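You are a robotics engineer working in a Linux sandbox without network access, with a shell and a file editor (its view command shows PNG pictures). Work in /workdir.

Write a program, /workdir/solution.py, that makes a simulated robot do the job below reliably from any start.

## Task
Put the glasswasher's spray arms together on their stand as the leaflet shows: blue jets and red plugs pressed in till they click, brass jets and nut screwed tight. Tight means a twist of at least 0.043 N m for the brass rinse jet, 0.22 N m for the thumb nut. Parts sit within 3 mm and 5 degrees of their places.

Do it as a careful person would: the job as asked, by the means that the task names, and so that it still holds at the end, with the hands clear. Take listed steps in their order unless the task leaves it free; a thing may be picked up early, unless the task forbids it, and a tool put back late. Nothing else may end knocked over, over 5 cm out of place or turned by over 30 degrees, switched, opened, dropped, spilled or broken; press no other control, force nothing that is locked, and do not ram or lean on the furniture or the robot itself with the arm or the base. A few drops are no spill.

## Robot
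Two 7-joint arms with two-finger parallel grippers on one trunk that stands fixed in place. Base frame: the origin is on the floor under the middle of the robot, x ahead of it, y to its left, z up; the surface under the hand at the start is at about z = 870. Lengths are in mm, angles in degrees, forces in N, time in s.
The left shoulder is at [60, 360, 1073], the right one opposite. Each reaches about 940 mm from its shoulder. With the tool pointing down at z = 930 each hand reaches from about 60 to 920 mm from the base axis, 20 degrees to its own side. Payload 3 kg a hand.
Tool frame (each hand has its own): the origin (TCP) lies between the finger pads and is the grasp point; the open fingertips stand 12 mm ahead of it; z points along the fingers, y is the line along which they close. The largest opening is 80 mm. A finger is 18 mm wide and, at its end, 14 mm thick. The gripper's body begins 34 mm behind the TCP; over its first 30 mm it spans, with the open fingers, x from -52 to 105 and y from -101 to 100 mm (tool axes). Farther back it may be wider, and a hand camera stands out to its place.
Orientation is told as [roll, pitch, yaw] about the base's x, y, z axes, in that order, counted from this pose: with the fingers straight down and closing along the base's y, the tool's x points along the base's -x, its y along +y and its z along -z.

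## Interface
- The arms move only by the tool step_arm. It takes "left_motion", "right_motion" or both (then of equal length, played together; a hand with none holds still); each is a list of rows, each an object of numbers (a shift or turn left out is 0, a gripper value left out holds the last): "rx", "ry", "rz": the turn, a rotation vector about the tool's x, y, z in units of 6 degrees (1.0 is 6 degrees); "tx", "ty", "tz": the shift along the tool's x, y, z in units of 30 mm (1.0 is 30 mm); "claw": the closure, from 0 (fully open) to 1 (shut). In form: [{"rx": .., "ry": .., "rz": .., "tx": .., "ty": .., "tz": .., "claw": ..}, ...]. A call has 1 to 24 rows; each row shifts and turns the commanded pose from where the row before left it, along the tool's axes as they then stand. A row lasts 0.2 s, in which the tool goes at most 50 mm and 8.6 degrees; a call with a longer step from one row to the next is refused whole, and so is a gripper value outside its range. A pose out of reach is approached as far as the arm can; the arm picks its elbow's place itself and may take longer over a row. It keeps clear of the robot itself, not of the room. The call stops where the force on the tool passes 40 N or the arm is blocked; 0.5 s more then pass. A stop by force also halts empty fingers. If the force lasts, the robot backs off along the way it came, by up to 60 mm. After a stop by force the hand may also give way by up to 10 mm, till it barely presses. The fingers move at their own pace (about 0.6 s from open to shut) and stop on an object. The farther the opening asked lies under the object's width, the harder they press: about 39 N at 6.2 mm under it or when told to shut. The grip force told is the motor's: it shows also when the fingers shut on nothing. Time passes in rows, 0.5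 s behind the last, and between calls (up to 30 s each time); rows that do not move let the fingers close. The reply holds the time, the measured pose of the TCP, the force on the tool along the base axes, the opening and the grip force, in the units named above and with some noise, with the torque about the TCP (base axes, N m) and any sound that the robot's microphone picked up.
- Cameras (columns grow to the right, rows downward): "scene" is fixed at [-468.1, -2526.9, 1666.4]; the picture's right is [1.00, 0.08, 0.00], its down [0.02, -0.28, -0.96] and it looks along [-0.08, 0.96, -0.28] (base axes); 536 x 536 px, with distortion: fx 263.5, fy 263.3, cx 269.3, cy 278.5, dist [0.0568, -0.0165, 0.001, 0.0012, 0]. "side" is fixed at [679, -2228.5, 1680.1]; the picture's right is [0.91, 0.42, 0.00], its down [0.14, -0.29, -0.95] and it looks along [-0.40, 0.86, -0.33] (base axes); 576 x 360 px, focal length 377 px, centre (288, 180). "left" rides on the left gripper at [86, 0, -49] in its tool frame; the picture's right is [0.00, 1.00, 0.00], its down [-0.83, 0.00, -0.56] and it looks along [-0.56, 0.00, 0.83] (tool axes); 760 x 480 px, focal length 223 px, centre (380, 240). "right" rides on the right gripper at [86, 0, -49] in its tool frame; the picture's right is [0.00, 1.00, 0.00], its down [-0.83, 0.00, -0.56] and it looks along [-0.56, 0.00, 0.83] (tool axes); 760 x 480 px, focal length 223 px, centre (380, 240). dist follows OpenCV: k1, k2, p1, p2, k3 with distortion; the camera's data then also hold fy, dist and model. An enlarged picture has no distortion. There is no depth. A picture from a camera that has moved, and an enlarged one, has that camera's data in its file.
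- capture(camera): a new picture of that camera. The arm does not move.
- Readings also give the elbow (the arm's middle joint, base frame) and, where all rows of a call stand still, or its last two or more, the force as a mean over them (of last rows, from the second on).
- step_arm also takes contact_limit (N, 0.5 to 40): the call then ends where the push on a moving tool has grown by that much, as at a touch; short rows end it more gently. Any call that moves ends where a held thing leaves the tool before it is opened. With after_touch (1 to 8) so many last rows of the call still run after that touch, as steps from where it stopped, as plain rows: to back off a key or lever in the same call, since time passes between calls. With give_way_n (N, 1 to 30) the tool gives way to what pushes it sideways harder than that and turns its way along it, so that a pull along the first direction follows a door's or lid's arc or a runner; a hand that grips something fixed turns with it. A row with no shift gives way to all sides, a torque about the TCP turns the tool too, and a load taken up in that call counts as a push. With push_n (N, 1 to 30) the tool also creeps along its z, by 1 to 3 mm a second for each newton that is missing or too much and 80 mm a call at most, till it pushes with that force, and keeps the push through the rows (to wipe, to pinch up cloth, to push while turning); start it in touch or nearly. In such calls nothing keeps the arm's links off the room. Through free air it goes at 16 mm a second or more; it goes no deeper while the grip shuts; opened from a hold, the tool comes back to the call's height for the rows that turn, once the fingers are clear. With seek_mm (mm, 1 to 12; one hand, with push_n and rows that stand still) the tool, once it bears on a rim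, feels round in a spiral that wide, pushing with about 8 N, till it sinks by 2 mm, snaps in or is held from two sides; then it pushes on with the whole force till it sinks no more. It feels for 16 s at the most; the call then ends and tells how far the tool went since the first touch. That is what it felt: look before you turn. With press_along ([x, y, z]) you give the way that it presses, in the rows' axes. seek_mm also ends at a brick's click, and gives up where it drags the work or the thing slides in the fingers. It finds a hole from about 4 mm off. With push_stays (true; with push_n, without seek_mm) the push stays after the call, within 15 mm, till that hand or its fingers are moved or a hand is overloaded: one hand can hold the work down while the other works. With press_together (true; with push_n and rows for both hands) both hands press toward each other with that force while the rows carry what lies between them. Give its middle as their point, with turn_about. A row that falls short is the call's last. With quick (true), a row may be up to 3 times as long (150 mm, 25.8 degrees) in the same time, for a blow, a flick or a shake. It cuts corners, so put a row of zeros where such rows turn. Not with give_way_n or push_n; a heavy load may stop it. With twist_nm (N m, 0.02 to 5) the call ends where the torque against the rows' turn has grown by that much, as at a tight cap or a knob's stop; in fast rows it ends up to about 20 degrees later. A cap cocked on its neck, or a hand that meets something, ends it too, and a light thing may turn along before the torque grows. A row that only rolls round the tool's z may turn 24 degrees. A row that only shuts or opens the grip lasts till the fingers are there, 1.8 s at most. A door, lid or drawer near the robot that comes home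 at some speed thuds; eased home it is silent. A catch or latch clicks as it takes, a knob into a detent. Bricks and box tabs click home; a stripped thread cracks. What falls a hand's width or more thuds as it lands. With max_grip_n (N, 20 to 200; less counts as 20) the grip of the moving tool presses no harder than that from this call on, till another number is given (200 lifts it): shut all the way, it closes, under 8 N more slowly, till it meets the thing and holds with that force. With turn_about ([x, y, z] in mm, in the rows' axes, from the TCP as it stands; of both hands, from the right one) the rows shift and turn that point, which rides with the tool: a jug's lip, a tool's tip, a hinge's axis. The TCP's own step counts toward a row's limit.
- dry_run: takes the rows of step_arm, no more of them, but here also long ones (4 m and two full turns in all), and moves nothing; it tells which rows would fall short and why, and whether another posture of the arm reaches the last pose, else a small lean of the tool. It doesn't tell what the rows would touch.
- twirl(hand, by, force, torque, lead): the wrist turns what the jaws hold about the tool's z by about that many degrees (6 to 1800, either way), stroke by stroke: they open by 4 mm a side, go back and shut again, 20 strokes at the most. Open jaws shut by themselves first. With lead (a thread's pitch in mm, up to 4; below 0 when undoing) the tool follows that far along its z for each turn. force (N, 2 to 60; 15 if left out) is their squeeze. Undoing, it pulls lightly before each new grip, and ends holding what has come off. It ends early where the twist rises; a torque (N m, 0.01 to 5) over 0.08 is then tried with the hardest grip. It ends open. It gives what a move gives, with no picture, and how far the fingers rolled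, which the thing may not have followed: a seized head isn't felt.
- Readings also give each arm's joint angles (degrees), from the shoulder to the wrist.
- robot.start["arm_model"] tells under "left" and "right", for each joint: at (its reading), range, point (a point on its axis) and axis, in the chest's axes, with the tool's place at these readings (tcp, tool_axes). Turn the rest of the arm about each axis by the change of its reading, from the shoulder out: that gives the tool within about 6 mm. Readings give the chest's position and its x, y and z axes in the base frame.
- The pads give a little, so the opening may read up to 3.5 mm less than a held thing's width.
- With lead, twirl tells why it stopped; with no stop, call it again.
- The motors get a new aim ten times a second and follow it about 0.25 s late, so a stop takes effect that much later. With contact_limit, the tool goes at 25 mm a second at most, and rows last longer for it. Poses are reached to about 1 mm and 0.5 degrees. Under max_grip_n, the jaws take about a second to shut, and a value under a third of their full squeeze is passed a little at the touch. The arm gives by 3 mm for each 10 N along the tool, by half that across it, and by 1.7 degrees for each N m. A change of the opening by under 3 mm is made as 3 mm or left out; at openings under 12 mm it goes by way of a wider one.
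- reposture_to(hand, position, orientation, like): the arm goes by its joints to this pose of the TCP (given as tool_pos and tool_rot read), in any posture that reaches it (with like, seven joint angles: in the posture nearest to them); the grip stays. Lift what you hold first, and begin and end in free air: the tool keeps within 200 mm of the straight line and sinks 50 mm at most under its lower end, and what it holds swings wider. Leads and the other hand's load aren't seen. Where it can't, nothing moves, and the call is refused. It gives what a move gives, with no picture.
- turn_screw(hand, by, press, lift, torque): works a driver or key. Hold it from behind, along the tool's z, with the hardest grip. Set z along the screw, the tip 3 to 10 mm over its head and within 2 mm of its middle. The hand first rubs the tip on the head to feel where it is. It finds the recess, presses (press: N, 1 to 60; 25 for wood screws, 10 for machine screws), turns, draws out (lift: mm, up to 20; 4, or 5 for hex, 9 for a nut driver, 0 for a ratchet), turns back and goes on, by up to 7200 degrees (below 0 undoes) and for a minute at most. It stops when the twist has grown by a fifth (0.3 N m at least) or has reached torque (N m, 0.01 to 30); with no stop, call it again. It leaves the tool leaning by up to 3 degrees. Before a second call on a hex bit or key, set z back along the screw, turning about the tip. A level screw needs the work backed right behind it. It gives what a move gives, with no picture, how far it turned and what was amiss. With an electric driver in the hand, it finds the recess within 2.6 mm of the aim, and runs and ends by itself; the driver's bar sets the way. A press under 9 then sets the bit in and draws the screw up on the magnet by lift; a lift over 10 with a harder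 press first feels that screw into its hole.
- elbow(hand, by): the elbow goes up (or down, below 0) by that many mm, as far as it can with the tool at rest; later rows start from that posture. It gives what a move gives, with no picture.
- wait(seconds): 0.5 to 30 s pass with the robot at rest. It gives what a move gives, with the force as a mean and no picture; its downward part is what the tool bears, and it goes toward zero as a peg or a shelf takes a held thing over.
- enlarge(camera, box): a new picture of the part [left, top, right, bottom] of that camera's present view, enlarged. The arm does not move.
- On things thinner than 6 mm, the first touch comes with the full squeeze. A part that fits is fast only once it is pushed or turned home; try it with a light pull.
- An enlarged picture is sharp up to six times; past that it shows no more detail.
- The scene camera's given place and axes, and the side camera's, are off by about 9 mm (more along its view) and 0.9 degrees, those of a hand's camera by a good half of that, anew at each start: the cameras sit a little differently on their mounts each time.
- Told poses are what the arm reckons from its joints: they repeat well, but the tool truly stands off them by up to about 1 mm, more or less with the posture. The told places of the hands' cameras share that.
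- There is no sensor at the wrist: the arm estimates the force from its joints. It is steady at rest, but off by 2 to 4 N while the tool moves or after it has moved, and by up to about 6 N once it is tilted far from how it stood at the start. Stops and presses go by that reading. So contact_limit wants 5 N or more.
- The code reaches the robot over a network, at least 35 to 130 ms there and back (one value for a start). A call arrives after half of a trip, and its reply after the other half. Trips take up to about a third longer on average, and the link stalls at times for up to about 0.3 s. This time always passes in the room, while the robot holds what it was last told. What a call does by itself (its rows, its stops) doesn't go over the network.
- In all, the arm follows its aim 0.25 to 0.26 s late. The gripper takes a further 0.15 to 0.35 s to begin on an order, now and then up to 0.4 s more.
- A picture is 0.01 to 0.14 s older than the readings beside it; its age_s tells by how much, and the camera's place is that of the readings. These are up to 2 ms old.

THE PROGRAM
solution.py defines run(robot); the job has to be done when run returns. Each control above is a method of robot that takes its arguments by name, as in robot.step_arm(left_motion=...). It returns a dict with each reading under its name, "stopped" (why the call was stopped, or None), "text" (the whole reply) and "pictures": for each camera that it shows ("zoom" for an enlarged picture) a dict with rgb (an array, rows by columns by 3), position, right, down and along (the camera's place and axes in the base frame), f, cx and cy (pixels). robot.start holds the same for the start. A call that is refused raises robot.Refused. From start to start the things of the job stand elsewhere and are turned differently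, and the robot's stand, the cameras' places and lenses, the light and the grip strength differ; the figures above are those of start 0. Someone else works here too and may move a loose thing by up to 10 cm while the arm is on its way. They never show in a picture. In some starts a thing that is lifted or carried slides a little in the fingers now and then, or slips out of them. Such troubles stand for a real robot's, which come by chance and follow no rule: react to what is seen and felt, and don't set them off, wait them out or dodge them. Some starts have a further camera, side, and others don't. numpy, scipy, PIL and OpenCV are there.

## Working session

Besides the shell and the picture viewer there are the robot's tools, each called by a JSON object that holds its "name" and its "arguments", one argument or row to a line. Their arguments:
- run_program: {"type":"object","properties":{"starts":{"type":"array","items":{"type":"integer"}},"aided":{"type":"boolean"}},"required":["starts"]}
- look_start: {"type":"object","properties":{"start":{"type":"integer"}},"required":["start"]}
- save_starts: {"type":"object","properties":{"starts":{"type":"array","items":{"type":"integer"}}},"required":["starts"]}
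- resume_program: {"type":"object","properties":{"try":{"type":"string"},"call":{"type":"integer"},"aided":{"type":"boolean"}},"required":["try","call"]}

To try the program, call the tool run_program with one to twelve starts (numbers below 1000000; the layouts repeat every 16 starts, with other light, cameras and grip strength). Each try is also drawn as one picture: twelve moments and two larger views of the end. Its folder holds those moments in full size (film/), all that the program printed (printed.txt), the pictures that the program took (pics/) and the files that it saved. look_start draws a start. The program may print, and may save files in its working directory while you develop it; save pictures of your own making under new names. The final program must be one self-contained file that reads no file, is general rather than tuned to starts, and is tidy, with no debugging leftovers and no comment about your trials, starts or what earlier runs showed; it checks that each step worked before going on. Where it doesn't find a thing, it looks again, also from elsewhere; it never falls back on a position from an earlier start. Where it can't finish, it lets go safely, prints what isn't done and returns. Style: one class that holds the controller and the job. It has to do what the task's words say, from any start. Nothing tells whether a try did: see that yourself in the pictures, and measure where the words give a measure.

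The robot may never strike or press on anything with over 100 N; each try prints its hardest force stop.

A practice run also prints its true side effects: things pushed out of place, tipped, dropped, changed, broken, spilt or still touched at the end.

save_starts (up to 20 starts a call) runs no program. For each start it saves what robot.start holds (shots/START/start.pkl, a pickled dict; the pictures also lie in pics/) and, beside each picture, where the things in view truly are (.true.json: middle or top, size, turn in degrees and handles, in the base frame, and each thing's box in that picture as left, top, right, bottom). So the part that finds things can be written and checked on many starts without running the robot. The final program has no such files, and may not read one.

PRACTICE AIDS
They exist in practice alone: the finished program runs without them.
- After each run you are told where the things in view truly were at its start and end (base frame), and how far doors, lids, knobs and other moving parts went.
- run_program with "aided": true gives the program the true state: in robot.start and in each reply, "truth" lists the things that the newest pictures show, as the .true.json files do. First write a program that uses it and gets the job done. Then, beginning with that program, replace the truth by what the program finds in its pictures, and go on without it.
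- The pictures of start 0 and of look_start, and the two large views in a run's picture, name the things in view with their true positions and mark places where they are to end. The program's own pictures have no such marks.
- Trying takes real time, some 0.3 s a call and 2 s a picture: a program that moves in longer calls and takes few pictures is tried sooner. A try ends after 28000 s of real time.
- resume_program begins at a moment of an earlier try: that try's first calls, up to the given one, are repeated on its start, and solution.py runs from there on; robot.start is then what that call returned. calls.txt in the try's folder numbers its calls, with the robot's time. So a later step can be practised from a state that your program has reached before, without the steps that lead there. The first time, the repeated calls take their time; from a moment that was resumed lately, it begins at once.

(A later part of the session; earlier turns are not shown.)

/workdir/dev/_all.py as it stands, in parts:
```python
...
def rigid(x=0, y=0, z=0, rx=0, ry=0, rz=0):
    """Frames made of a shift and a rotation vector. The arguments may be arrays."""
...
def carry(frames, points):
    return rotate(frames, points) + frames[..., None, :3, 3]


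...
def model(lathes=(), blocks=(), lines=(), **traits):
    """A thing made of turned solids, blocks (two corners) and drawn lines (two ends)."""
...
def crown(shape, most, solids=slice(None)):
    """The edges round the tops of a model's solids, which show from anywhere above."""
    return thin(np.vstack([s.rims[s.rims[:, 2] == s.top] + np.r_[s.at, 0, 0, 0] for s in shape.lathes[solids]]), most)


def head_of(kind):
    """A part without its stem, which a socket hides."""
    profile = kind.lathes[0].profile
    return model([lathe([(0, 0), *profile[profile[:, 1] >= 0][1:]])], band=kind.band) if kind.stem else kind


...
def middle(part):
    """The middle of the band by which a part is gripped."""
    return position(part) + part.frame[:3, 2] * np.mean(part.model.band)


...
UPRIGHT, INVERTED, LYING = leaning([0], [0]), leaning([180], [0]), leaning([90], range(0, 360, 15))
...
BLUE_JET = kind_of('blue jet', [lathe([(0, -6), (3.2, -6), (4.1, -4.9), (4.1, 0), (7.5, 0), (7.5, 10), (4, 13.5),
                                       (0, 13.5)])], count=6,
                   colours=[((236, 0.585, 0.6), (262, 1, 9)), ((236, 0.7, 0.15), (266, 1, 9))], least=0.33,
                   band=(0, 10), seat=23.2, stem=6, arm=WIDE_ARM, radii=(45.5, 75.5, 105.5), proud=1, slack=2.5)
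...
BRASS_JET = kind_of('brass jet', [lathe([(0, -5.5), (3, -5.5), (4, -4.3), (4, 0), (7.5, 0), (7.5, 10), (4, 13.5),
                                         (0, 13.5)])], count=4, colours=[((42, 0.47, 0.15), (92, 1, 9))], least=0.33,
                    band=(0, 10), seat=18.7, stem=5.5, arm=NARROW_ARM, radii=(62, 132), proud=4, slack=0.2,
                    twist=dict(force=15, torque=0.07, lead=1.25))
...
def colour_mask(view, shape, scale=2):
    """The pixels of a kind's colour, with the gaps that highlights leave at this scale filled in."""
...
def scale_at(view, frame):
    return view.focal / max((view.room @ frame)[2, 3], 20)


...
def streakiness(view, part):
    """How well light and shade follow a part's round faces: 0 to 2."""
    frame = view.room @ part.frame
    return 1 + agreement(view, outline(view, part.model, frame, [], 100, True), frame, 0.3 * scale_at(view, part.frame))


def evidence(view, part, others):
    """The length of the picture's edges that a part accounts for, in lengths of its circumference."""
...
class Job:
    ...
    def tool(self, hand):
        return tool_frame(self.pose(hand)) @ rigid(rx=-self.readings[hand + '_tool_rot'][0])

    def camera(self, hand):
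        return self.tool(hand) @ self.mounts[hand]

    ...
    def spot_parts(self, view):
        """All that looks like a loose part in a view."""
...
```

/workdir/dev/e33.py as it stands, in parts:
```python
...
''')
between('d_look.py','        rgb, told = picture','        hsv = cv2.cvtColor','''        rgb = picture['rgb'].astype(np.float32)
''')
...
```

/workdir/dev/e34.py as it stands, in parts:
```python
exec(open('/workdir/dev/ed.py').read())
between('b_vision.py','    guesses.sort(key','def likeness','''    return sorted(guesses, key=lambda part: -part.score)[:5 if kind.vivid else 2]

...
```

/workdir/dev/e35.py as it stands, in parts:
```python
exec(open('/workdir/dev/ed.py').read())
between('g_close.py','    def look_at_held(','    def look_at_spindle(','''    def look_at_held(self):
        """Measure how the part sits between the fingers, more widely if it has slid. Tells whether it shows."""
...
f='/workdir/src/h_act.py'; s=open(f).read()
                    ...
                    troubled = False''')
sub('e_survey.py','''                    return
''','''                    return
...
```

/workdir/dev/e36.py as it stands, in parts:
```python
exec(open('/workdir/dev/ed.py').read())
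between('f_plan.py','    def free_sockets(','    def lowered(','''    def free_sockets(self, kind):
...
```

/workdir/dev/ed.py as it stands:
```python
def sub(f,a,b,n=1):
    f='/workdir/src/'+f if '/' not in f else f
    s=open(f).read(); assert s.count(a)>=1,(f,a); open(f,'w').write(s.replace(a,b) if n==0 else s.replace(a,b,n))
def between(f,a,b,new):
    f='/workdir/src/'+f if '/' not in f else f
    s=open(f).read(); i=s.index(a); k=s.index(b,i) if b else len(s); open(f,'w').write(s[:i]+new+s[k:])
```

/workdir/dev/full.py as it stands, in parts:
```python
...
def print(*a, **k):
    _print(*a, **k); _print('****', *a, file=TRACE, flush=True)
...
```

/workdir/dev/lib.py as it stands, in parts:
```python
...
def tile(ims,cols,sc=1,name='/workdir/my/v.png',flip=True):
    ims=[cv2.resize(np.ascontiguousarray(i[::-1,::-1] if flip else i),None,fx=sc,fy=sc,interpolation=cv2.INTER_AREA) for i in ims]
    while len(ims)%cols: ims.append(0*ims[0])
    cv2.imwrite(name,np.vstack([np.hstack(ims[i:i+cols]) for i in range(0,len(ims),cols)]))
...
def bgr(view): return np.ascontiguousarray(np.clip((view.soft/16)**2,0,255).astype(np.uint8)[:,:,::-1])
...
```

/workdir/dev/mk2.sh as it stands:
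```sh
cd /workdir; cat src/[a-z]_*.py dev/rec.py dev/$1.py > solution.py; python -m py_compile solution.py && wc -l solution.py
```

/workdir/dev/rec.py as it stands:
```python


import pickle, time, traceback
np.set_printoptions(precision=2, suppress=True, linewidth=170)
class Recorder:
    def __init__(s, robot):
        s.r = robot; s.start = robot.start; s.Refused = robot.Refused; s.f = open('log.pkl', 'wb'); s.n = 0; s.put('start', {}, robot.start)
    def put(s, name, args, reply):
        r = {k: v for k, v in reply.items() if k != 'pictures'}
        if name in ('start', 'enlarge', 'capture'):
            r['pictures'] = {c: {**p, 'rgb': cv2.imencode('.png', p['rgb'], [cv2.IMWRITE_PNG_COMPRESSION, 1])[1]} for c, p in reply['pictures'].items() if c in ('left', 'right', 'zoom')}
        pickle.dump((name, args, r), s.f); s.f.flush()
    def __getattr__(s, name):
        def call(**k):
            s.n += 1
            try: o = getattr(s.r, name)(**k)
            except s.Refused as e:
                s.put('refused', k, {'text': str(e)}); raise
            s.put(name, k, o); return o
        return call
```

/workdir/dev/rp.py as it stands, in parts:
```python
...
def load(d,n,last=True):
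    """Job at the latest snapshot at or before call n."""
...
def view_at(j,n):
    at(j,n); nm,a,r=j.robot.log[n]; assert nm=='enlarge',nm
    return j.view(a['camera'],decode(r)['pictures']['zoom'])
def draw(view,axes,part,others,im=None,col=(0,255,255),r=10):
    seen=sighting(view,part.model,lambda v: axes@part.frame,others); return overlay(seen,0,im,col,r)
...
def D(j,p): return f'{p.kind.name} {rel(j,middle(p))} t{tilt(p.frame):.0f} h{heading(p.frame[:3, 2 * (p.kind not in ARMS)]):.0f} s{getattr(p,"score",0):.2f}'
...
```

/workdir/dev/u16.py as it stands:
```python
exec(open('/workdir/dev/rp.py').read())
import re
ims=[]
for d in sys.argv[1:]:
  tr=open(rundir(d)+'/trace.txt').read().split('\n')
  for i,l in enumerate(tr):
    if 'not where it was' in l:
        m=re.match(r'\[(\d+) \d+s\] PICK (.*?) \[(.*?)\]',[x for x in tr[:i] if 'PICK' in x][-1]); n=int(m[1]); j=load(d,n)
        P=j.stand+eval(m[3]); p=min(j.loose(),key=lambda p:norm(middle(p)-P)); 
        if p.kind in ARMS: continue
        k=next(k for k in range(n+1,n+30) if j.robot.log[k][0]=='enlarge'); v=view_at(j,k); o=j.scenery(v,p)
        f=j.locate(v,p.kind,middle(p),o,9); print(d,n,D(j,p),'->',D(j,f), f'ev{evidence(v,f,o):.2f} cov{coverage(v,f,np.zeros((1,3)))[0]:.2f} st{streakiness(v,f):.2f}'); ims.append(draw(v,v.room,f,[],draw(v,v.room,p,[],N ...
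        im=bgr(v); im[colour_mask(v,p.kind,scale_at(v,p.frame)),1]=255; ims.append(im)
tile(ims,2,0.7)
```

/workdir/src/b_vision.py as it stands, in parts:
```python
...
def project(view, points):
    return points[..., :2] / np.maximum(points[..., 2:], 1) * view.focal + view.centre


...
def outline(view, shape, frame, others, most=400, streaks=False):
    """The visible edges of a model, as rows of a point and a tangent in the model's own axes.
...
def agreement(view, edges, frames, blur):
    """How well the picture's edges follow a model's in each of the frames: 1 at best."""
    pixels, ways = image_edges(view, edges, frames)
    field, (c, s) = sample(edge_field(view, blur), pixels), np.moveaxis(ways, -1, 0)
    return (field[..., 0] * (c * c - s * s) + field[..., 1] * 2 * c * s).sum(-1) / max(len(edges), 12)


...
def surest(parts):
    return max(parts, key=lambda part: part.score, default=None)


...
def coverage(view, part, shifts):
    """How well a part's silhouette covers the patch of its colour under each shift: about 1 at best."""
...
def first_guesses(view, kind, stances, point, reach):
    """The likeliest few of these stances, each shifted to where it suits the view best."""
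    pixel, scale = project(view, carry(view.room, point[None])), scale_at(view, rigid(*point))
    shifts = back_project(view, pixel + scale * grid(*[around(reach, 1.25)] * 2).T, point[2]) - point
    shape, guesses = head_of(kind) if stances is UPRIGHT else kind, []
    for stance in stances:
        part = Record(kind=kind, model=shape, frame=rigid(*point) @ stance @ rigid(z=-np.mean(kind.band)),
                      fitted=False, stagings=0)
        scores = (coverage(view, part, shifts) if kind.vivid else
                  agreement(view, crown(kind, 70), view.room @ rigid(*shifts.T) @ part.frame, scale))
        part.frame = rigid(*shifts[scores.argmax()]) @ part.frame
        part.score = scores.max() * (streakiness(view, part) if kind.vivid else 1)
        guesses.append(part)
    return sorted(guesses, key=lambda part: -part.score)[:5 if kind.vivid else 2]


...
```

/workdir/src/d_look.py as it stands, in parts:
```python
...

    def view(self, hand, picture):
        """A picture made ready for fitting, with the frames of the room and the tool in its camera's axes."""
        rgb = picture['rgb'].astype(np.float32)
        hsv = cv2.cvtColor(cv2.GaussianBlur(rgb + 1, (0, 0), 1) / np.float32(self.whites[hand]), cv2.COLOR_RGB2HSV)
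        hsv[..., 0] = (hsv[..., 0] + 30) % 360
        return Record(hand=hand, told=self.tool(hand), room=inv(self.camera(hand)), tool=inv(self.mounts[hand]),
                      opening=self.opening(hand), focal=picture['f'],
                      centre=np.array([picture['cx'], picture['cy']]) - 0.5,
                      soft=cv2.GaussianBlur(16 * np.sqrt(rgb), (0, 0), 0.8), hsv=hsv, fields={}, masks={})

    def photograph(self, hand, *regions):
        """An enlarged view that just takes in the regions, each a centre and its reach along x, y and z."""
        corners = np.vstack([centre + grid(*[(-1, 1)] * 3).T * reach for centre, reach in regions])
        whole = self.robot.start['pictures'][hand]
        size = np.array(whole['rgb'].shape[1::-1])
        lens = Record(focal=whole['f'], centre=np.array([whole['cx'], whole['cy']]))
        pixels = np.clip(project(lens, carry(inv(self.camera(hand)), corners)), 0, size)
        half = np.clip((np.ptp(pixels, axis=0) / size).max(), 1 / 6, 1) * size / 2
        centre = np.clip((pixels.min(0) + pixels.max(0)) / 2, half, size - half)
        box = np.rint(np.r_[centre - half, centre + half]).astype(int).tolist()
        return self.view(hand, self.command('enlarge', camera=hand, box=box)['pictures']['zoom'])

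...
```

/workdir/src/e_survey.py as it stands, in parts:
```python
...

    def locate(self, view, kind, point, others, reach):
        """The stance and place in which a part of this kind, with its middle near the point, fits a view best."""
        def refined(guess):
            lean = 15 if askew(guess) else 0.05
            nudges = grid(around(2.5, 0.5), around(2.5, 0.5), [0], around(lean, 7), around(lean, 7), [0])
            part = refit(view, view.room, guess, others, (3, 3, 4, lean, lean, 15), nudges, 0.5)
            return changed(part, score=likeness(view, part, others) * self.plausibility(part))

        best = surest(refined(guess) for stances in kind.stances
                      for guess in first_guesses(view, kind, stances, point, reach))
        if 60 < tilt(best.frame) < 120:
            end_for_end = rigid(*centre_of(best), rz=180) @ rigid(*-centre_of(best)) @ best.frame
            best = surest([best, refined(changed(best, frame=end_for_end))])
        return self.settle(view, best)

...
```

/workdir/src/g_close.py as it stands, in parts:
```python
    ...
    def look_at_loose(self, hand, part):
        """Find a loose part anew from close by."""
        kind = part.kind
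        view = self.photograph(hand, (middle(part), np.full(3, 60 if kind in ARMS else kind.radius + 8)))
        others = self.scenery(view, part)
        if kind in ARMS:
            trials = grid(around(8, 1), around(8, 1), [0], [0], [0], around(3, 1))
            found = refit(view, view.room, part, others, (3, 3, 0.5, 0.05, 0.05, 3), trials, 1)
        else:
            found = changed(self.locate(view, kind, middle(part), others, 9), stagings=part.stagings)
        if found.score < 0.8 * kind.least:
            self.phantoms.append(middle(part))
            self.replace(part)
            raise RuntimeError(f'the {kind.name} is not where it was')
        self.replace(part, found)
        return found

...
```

View /workdir/my/v.png

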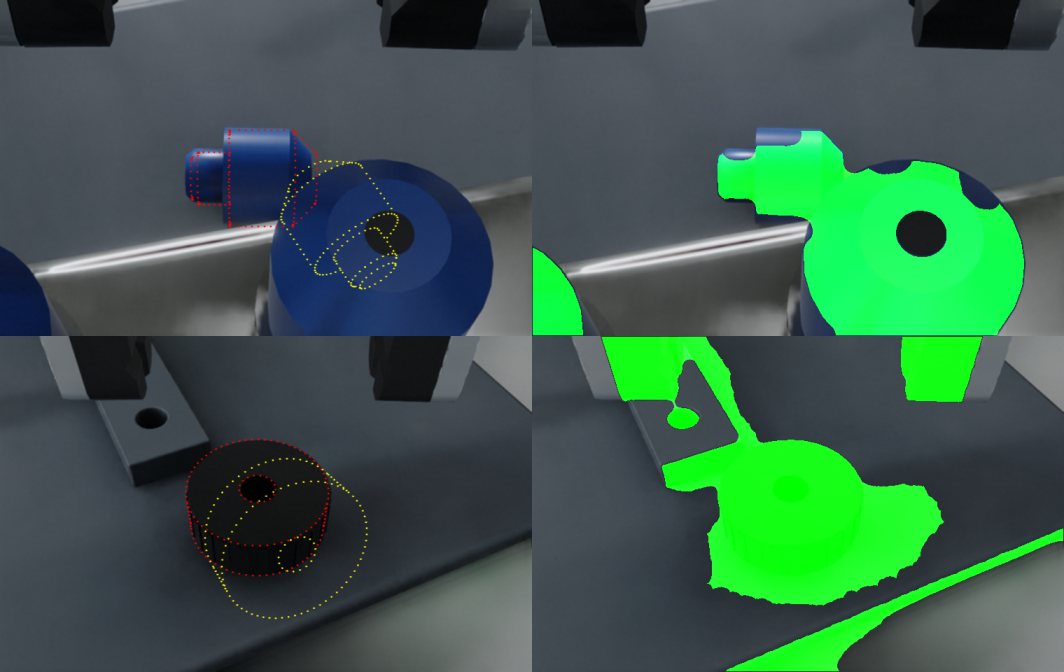

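```bash
cd /workdir; export OMP_NUM_THREADS=1; cat > dev/e37.py <<'E'
exec(open('/workdir/dev/ed.py').read())
between('d_look.py','    def view(self','    def photograph(','''    def view(self, hand, picture):
        """A picture made ready for fitting, with the frames of the room and the tool in its camera's axes.

        The jets and plugs that are home lose their colour, so that they are not taken for loose ones.
        """
        rgb = picture['rgb'].astype(np.float32)
        hsv = cv2.cvtColor(cv2.GaussianBlur(rgb + 1, (0, 0), 1) / np.float32(self.whites[hand]), cv2.COLOR_RGB2HSV)
        hsv[..., 0] = (hsv[..., 0] + 30) % 360
        view = Record(hand=hand, told=self.tool(hand), room=inv(self.camera(hand)), tool=inv(self.mounts[hand]),
                      opening=self.opening(hand), focal=picture['f'],
                      centre=np.array([picture['cx'], picture['cy']]) - 0.5,
                      soft=cv2.GaussianBlur(16 * np.sqrt(rgb), (0, 0), 0.8), hsv=hsv, fields={}, masks={})
        for part in self.parts:
            for head in part.model.lathes[len(part.kind.lathes):]:
                points = carry(view.room @ part.frame, head.rims[:, :3] * [1.1, 1.1, 1] + head.at)
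                if points[:, 2].min() > 10:
                    cv2.fillConvexPoly(hsv, cv2.convexHull(project(view, points).astype(np.int32)), (0, 0, 1))
        return view

''')
sub('e_survey.py','''    def locate(self, view, kind, point, others, reach):
        """The stance and place in which a part of this kind, with its middle near the point, fits a view best."""
''','''    def locate(self, view, kind, point, others, reach, *hunches):
        """The stance and place in which a part of this kind, with its middle near the point, fits a view best."""
''')
sub('e_survey.py','''        best = surest(refined(guess) for stances in kind.stances
                      for guess in first_guesses(view, kind, stances, point, reach))
''','''        guesses = [guess for stances in kind.stances for guess in first_guesses(view, kind, stances, point, reach)]
        best = surest(map(refined, [*guesses, *hunches]))
''')
sub('g_close.py','self.locate(view, kind, middle(part), others, 9)','self.locate(view, kind, middle(part), others, 9, part)')
sub('b_vision.py','''        scores = (coverage(view, part, shifts) if kind.vivid else
                  agreement(view, crown(kind, 70), view.room @ rigid(*shifts.T) @ part.frame, scale))
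''','''        edges = outline(view, shape, view.room @ part.frame, [], 70) if kind.vivid else crown(kind, 70)
        scores = agreement(view, edges, view.room @ moves @ part.frame, scale)
        if kind.vivid:
            scores = (1 + scores) * coverage(view, part, shifts)
''')
sub('b_vision.py','''    shape, guesses = head_of(kind) if stances is UPRIGHT else kind, []
''','''    shape, moves, guesses = head_of(kind) if stances is UPRIGHT else kind, rigid(*shifts.T), []
''')
sub('b_vision.py','part.frame = rigid(*shifts[scores.argmax()]) @ part.frame','part.frame = moves[scores.argmax()] @ part.frame')
E
cp -r src my/src_run022; python dev/e37.py; python dev/u16.py 022_start9 021_start7; cd dev; (python t19.py 0 1 2 3 4 5 6 7 > ../my/o1.txt 2>&1 & python t19.py 8 9 10 11 12 13 14 15 > ../my/o2.txt 2>&1; wait); cat ../my/o1.txt ../my/o2.txt | cut -c1-330
```

```text
022_start9 293 blue jet [-45.6, 108.0, 7.6] t90 h78 s0.59 -> blue jet [-46.0, 107.2, 7.6] t90 h76 s0.40 ev0.65 cov0.64 st1.36
022_start9 630 thumb nut [77.2, -330.7, 12.2] t1 h-83 s0.56 -> thumb nut [77.5, -330.9, 12.2] t0 h-22 s0.60 ev1.03 cov0.96 st1.22
021_start7 197 blue jet [19.8, 354.2, 7.5] t90 h-118 s0.79 -> blue jet [19.2, 355.4, 7.5] t90 h-119 s0.46 ev1.41 cov0.56 st1.32
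021_start7 214 blue jet [20.1, 354.3, 7.6] t90 h-116 s0.52 -> blue jet [19.2, 355.3, 7.7] t90 h-119 s0.46 ev1.55 cov0.56 st1.35
021_start7 232 blue jet [20.1, 354.1, 7.7] t90 h-118 s0.37 -> blue jet [19.2, 355.1, 7.6] t90 h-119 s0.39 ev1.47 cov0.54 st1.31
021_start7 495 blue jet [23.7, 364.6, -0.4] t90 h-117 s0.64 -> blue jet [19.0, 355.6, 7.7] t90 h-119 s0.70 ev1.41 cov0.86 st1.33
021_start7 789 blue jet [24.0, 364.9, -0.5] t90 h-117 s0.43 -> blue jet [19.0, 355.0, 7.6] t90 h-119 s0.67 ev1.45 cov0.86 st1.31
021_start7 977 blue jet [23.8, 365.2, -0.4] t90 h-117 s0.33 -> blue jet [19.0, 355.1, 7.6] t90 h-119 s0.71 ev1.50 cov0.85 st1.32
0 51s missing [] odd [('thumb nut', 1, [75.0, -329.0, 12.0]), ('green sleeve', 0, [6.0, -190.0, 11.0]), ('blue jet', 114, [-98.0, 196.0, 1.0])] min (1.2, 'blue jet') rest [('thumb nut', 0.79), ('blue jet', 0.44)]
1 51s missing [] odd [('thumb nut', 1, [3.0, -316.0, 12.0]), ('green sleeve', 0, [4.0, -191.0, 11.0])] min (1.2, 'blue jet') rest [('white ring', 1.2), ('washer', 0.72)]
2 59s missing [] odd [('thumb nut', 0, [133.0, -407.0, 4.0]), ('green sleeve', 1, [-11.0, -183.0, 11.0])] min (1.47, 'green sleeve') rest [('washer', 0.84), ('thumb nut', 0.69)]
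3 47s missing [] odd [('green sleeve', 0, [22.0, -177.0, 11.0]), ('thumb nut', 41, [92.0, -369.0, 8.0])] min (1.18, 'thumb nut') rest [('brass jet', 2.24), ('blue jet', 0.76)]
4 51s missing [] odd [('green sleeve', 1, [4.0, -190.0, 11.0]), ('thumb nut', 2, [-83.0, -313.0, 12.0])] min (1.2, 'blue jet') rest [('blue jet', 0.63), ('thumb nut', 0.58)]
5 55s missing [] odd [('thumb nut', 1, [6.0, -316.0, 12.0]), ('green sleeve', 0, [7.0, -191.0, 11.0])] min (1.54, 'washer') rest [('white ring', 1.2), ('thumb nut', 0.74)]
6 43s missing [] odd [('thumb nut', 1, [5.0, -314.0, 12.0]), ('green sleeve', 1, [12.0, -195.0, 11.0])] min (1.38, 'narrow arm') rest [('washer', 0.84), ('washer', 0.68)]
7 59s missing [] odd [('thumb nut', 0, [72.0, -347.0, 12.0]), ('green sleeve', 0, [78.0, -111.0, 11.0]), ('brass jet', 180, [36.0, -188.0, 9.0])] min (1.3, 'brass jet') rest [('blue jet', 0.68), ('blue jet', 0.66)]
8 60s missing [] odd [('green sleeve', 1, [154.0, -5.0, 11.0]), ('thumb nut', 0, [85.0, -371.0, 4.0])] min (1.42, 'narrow arm') rest [('thumb nut', 0.88), ('thumb nut', 0.79)]
9 64s missing [] odd [('thumb nut', 0, [78.0, -330.0, 12.0]), ('green sleeve', 22, [192.0, -238.0, 7.0])] min (1.51, 'narrow arm') rest [('washer', 0.76), ('thumb nut', 0.75)]
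10 64s missing ['brass jet'] odd [('green sleeve', 0, [5.0, -191.0, 11.0]), ('thumb nut', 0, [-85.0, -339.0, 12.0])] min (1.5, 'wide arm') rest [('white ring', 1.2), ('thumb nut', 0.83)]
11 59s missing [] odd [('thumb nut', 0, [80.0, -333.0, 12.0]), ('green sleeve', 1, [-21.0, -181.0, 11.0])] min (1.2, 'blue jet') rest [('white ring', 1.2), ('blue jet', 0.67)]
12 47s missing [] odd [('thumb nut', 1, [108.0, -387.0, 4.0]), ('green sleeve', 2, [194.0, -199.0, 4.0])] min (1.35, 'wide arm') rest [('brass jet', 2.24), ('brass jet', 2.18)]
13 45s missing [] odd [('thumb nut', 0, [65.0, -330.0, 12.0]), ('green sleeve', 1, [4.0, -191.0, 11.0])] min (1.28, 'blue jet') rest [('narrow arm', 0.69), ('blue jet', 0.43)]
14 65s missing [] odd [('green sleeve', 0, [93.0, -205.0, 11.0]), ('thumb nut', 30, [90.0, -372.0, 8.0])] min (1.36, 'thumb nut') rest [('thumb nut', 0.82), ('thumb nut', 0.78)]
15 49s missing [] odd [('green sleeve', 0, [37.0, -208.0, 11.0]), ('thumb nut', 2, [3.0, -316.0, 13.0])] min (1.2, 'blue jet') rest [('blue jet', 0.68), ('narrow arm', 0.66)]
```

```bash
cd /workdir; export OMP_NUM_THREADS=1; cat > dev/u17.py <<'E'
exec(open('/workdir/dev/rp.py').read())
d=sys.argv[1]
for n in map(int,sys.argv[2:]):
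    j=load(d,n); ks=[k for k in range(n-4,n+1) if j.robot.log[k][0]=='enlarge'][-4:]
    j.to_find=lambda k: 9*(k is BLUE_JET or k is BRASS_JET)
    for k in ks:
        v=view_at(j,k); print(k,[D(j,p) for p in j.spot_parts(v) if p.score>.15])
E
python dev/u17.py 022_start10 194 221 246; grep -h "lower\|held" runs/022_start{8,9,11}/trace.txt | grep -c STOP;  grep -h -A4 "IN " runs/022_start8/trace.txt | tail -42 | cut -c1-120
```

```text
191 ['blue jet [-54.6, 138.7, 7.6] t90 h2 s0.65', 'brass jet [87.7, -115.9, 7.5] t90 h-132 s0.26', 'brass jet [87.1, -115.6, 7.6] t90 h-100 s0.18']
192 ['blue jet [-88.0, 261.9, 7.6] t90 h105 s0.44', 'blue jet [-67.2, 279.4, 7.7] t90 h-143 s0.71', 'blue jet [-67.2, 279.5, 7.5] t90 h-143 s0.68']
193 ['blue jet [102.4, 123.0, 7.7] t90 h-139 s0.77', 'blue jet [102.4, 123.0, 7.6] t90 h-140 s0.76']
194 []
218 ['brass jet [64.7, -285.1, 14.4] t3 h85 s0.62']
219 []
220 ['brass jet [65.0, -285.1, 14.0] t0 h113 s0.85', 'brass jet [171.0, -217.0, 7.7] t92 h-92 s0.76', 'brass jet [171.4, -217.1, 7.5] t90 h-92 s0.75']
221 ['brass jet [87.6, -115.4, 7.5] t90 h-134 s0.89', 'brass jet [171.4, -216.9, 7.5] t90 h-90 s0.78', 'brass jet [87.6, -115.4, 7.7] t90 h-135 s0.89', 'brass jet [171.1, -217.1, 7.5] t90 h-96 s0.62']
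243 ['brass jet [65.0, -284.6, 14.2] t0 h136 s0.65', 'brass jet [-135.5, -199.8, -0.5] t90 h141 s0.17']
244 ['brass jet [-135.4, -199.8, -0.4] t90 h141 s0.17']
245 ['brass jet [171.4, -216.6, 7.6] t90 h-90 s0.74', 'brass jet [65.1, -284.8, 14.2] t0 h165 s0.81', 'brass jet [170.5, -216.7, 7.7] t90 h-93 s0.78', 'brass jet [177.8, -216.6, -0.5] t90 h-85 s0.61']
246 ['brass jet [87.8, -115.1, 7.6] t90 h-134 s0.88', 'brass jet [171.6, -216.7, 7.6] t90 h-90 s0.57', 'brass jet [87.8, -115.1, 7.6] t90 h-135 s0.89', 'brass jet [170.5, -216.7, 7.6] t90 h-92 s0.55', 'brass jet [170.6, -214.3, 9.0] t134 h-35 s0.32']
1
--
[471 794s] IN 0 [0.0, 0.0, 108.2, -15.2, 70.0] lack0.0
[474 797s]   seat [-0.2, 0.1, 92.3] t0.0 h-0.0 s0.61
[475 797s]   held [4.5, -0.0, 16.4] p-15.2 y0.0 -> [4.2, -0.0, 16.5] p-15.1 y-0.1 s0.51
[477 802s]   lower 0.5 [0.4, 0.1] [0.4, 2.0, -0.4] 
[480 804s]   seat [0.0, 0.3, 92.2] t0.1 h-0.0 s0.49
--
[491 825s] IN -62 [-4.7, -67.9, 124.9, -39.9, 50.0] lack0.0
[494 830s]   seat [0.1, -62.2, 111.2] t0.2 h89.8 s0.55
[496 831s]   held [1.3, 0.0, 13.8] p-39.9 y-0.0 -> [1.2, -0.0, 13.9] p-38.7 y-0.1 s0.58
[498 834s]   lower 0.4 [0.7, -0.1] [-0.5, 0.7, 1.6] 
[504 840s]   seat [0.9, -61.8, 110.6] t0.7 h90.7 s0.57
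--
[521 960s] IN 132 [-7.0, 124.5, 125.8, -40.4, 70.0] lack0.0
[525 966s]   seat [-3.8, 131.9, 110.9] t3.7 h91.7 s0.60
[527 968s]   held [1.5, -0.0, 13.8] p-40.4 y0.1 -> [1.7, -0.1, 15.1] p-39.3 y0.6 s0.57
[529 971s]   lower 0.3 [-0.5, 0.3] [0.1, 1.4, 0.7] 
[535 977s]   seat [-4.2, 131.6, 111.1] t0.2 h91.8 s0.69
--
[567 1132s] IN -132 [0.4, -137.6, 126.9, -44.8, 43.0] lack0.0
[570 1137s]   seat [7.6, -132.2, 111.3] t0.4 h93.1 s0.59
[572 1138s]   held [3.2, -0.0, 14.9] p-44.8 y0.0 -> [2.8, -0.0, 15.3] p-44.5 y-0.0 s0.55
[574 1141s]   lower 0.8 [-0.4, 0.1] [-0.5, 1.6, -0.1] 
[580 1148s]   seat [7.6, -132.2, 110.7] t0.7 h93.2 s0.70
--
[619 1301s] IN 62 [-6.5, 68.5, 125.5, -39.8, -70.0] lack0.0
[622 1305s]   seat [-4.3, 61.7, 111.1] t0.3 h93.2 s0.69
[624 1306s]   held [1.8, -0.0, 13.6] p-39.8 y0.0 -> [1.8, 0.1, 13.6] p-39.8 y-0.2 s0.65
[626 1309s]   lower 0.7 [-0.5, -0.2] [1.6, -2.9, -0.6] 
[634 1322s]   seat [-4.5, 61.4, 110.8] t0.4 h93.8 s0.69
--
[651 1438s] IN 0 [0.7, 0.6, 122.5, -9.6, 39.8] lack4.4
[654 1442s]   seat [0.2, 0.1, 109.4] t0.1 h0.0 s0.53
[655 1442s]   held [2.5, 0.0, 9.4] p-9.6 y-0.0 -> [2.3, -0.1, 9.5] p-9.8 y0.7 s0.52
[657 1446s]   lower 0.3 [-0.6, 0.2] [-1.1, 1.8, 0.8] 
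[660 1448s]   seat [0.2, -0.2, 109.4] t0.1 h0.0 s0.47
--
[670 1464s] IN 0 [0.5, 0.3, 139.2, 0.4, 30.1] lack0.0
[673 1469s]   seat [0.3, -0.3, 112.4] t0.1 h0.0 s0.56
[674 1469s]   held [0.5, 0.0, 20.2] p0.4 y-0.0 -> [0.4, 0.9, 20.4] p0.2 y-4.5 s0.75
[676 1472s]   lower 1.6 [-0.3, 0.6] [-2.6, 3.7, 0.6] 
[682 1478s]   seat [0.1, -0.0, 112.3] t0.0 h-0.0 s0.42
```

```bash
cd /workdir; export OMP_NUM_THREADS=1; cat > dev/u18.py <<'E'
exec(open('/workdir/dev/rp.py').read())
j=load('022_start10',246); ims=[]
j.to_find=lambda k: 9*(k is BRASS_JET)
for k in (243,244):
    v=view_at(j,k); f=min(j.spot_parts(v),key=lambda p:norm(middle(p)-j.stand-[-135,-200,0])); c=project(v,carry(v.room,middle(f)[None]))[0].astype(int)
    print(D(j,f),f'ev{evidence(v,f,[]):.2f} cov{coverage(v,f,np.zeros((1,3)))[0]:.2f} st{streakiness(v,f):.2f}',c)
    m=bgr(v); m[colour_mask(v,BRASS_JET,scale_at(v,f.frame)),1]=255
    for im in (bgr(v),m,draw(v,v.room,f,[],r=4)): ims.append(cv2.resize(cv2.getRectSubPix(im,(100,100),tuple(map(float,c))),None,fx=4,fy=4))
    print(v.hsv[c[1]-14:c[1]+14:2,c[0]].T)
tile(ims,3)
E
python dev/u18.py
```

```text
brass jet [-135.5, -199.8, -0.5] t90 h141 s0.17 ev0.76 cov0.25 st1.46 [719   7]
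[]
brass jet [-135.4, -199.8, -0.4] t90 h141 s0.17 ev0.72 cov0.26 st1.42 [102   7]
[]
```

View /workdir/my/v.png

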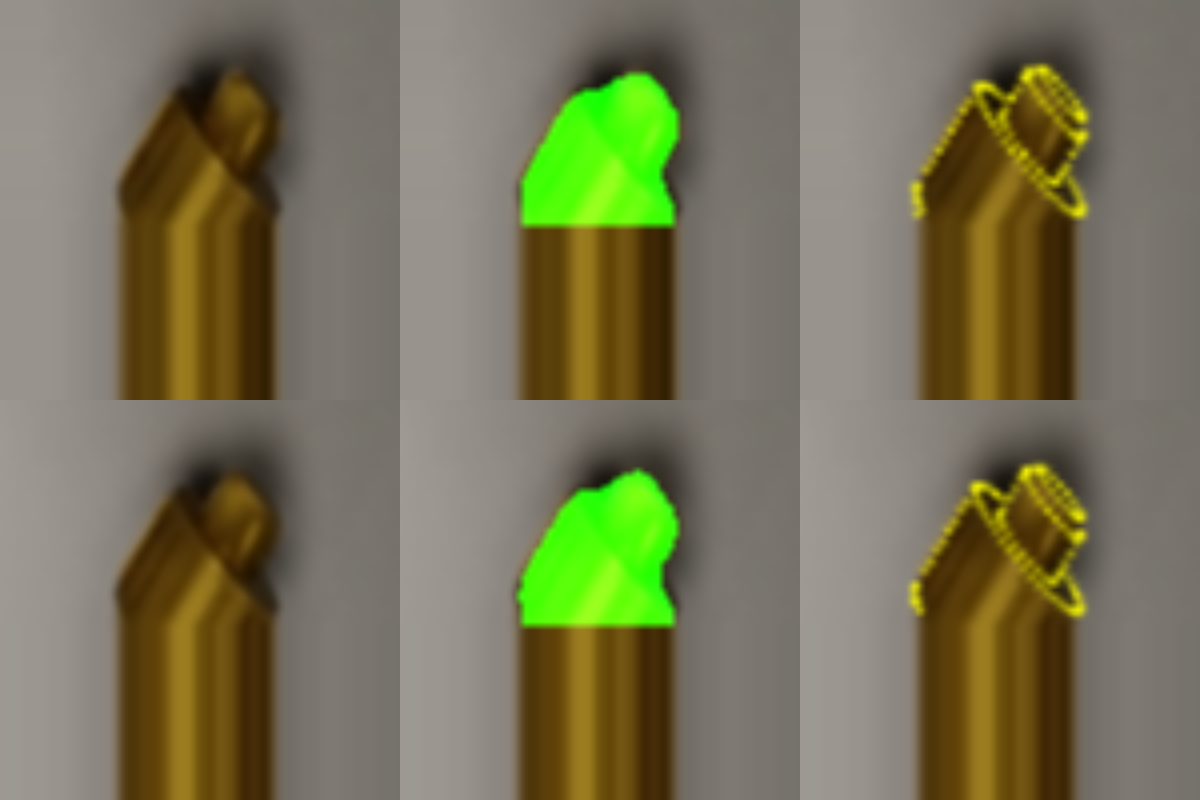

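```bash
cd /workdir; sh dev/mk2.sh full
```

```text
1859 solution.py
```

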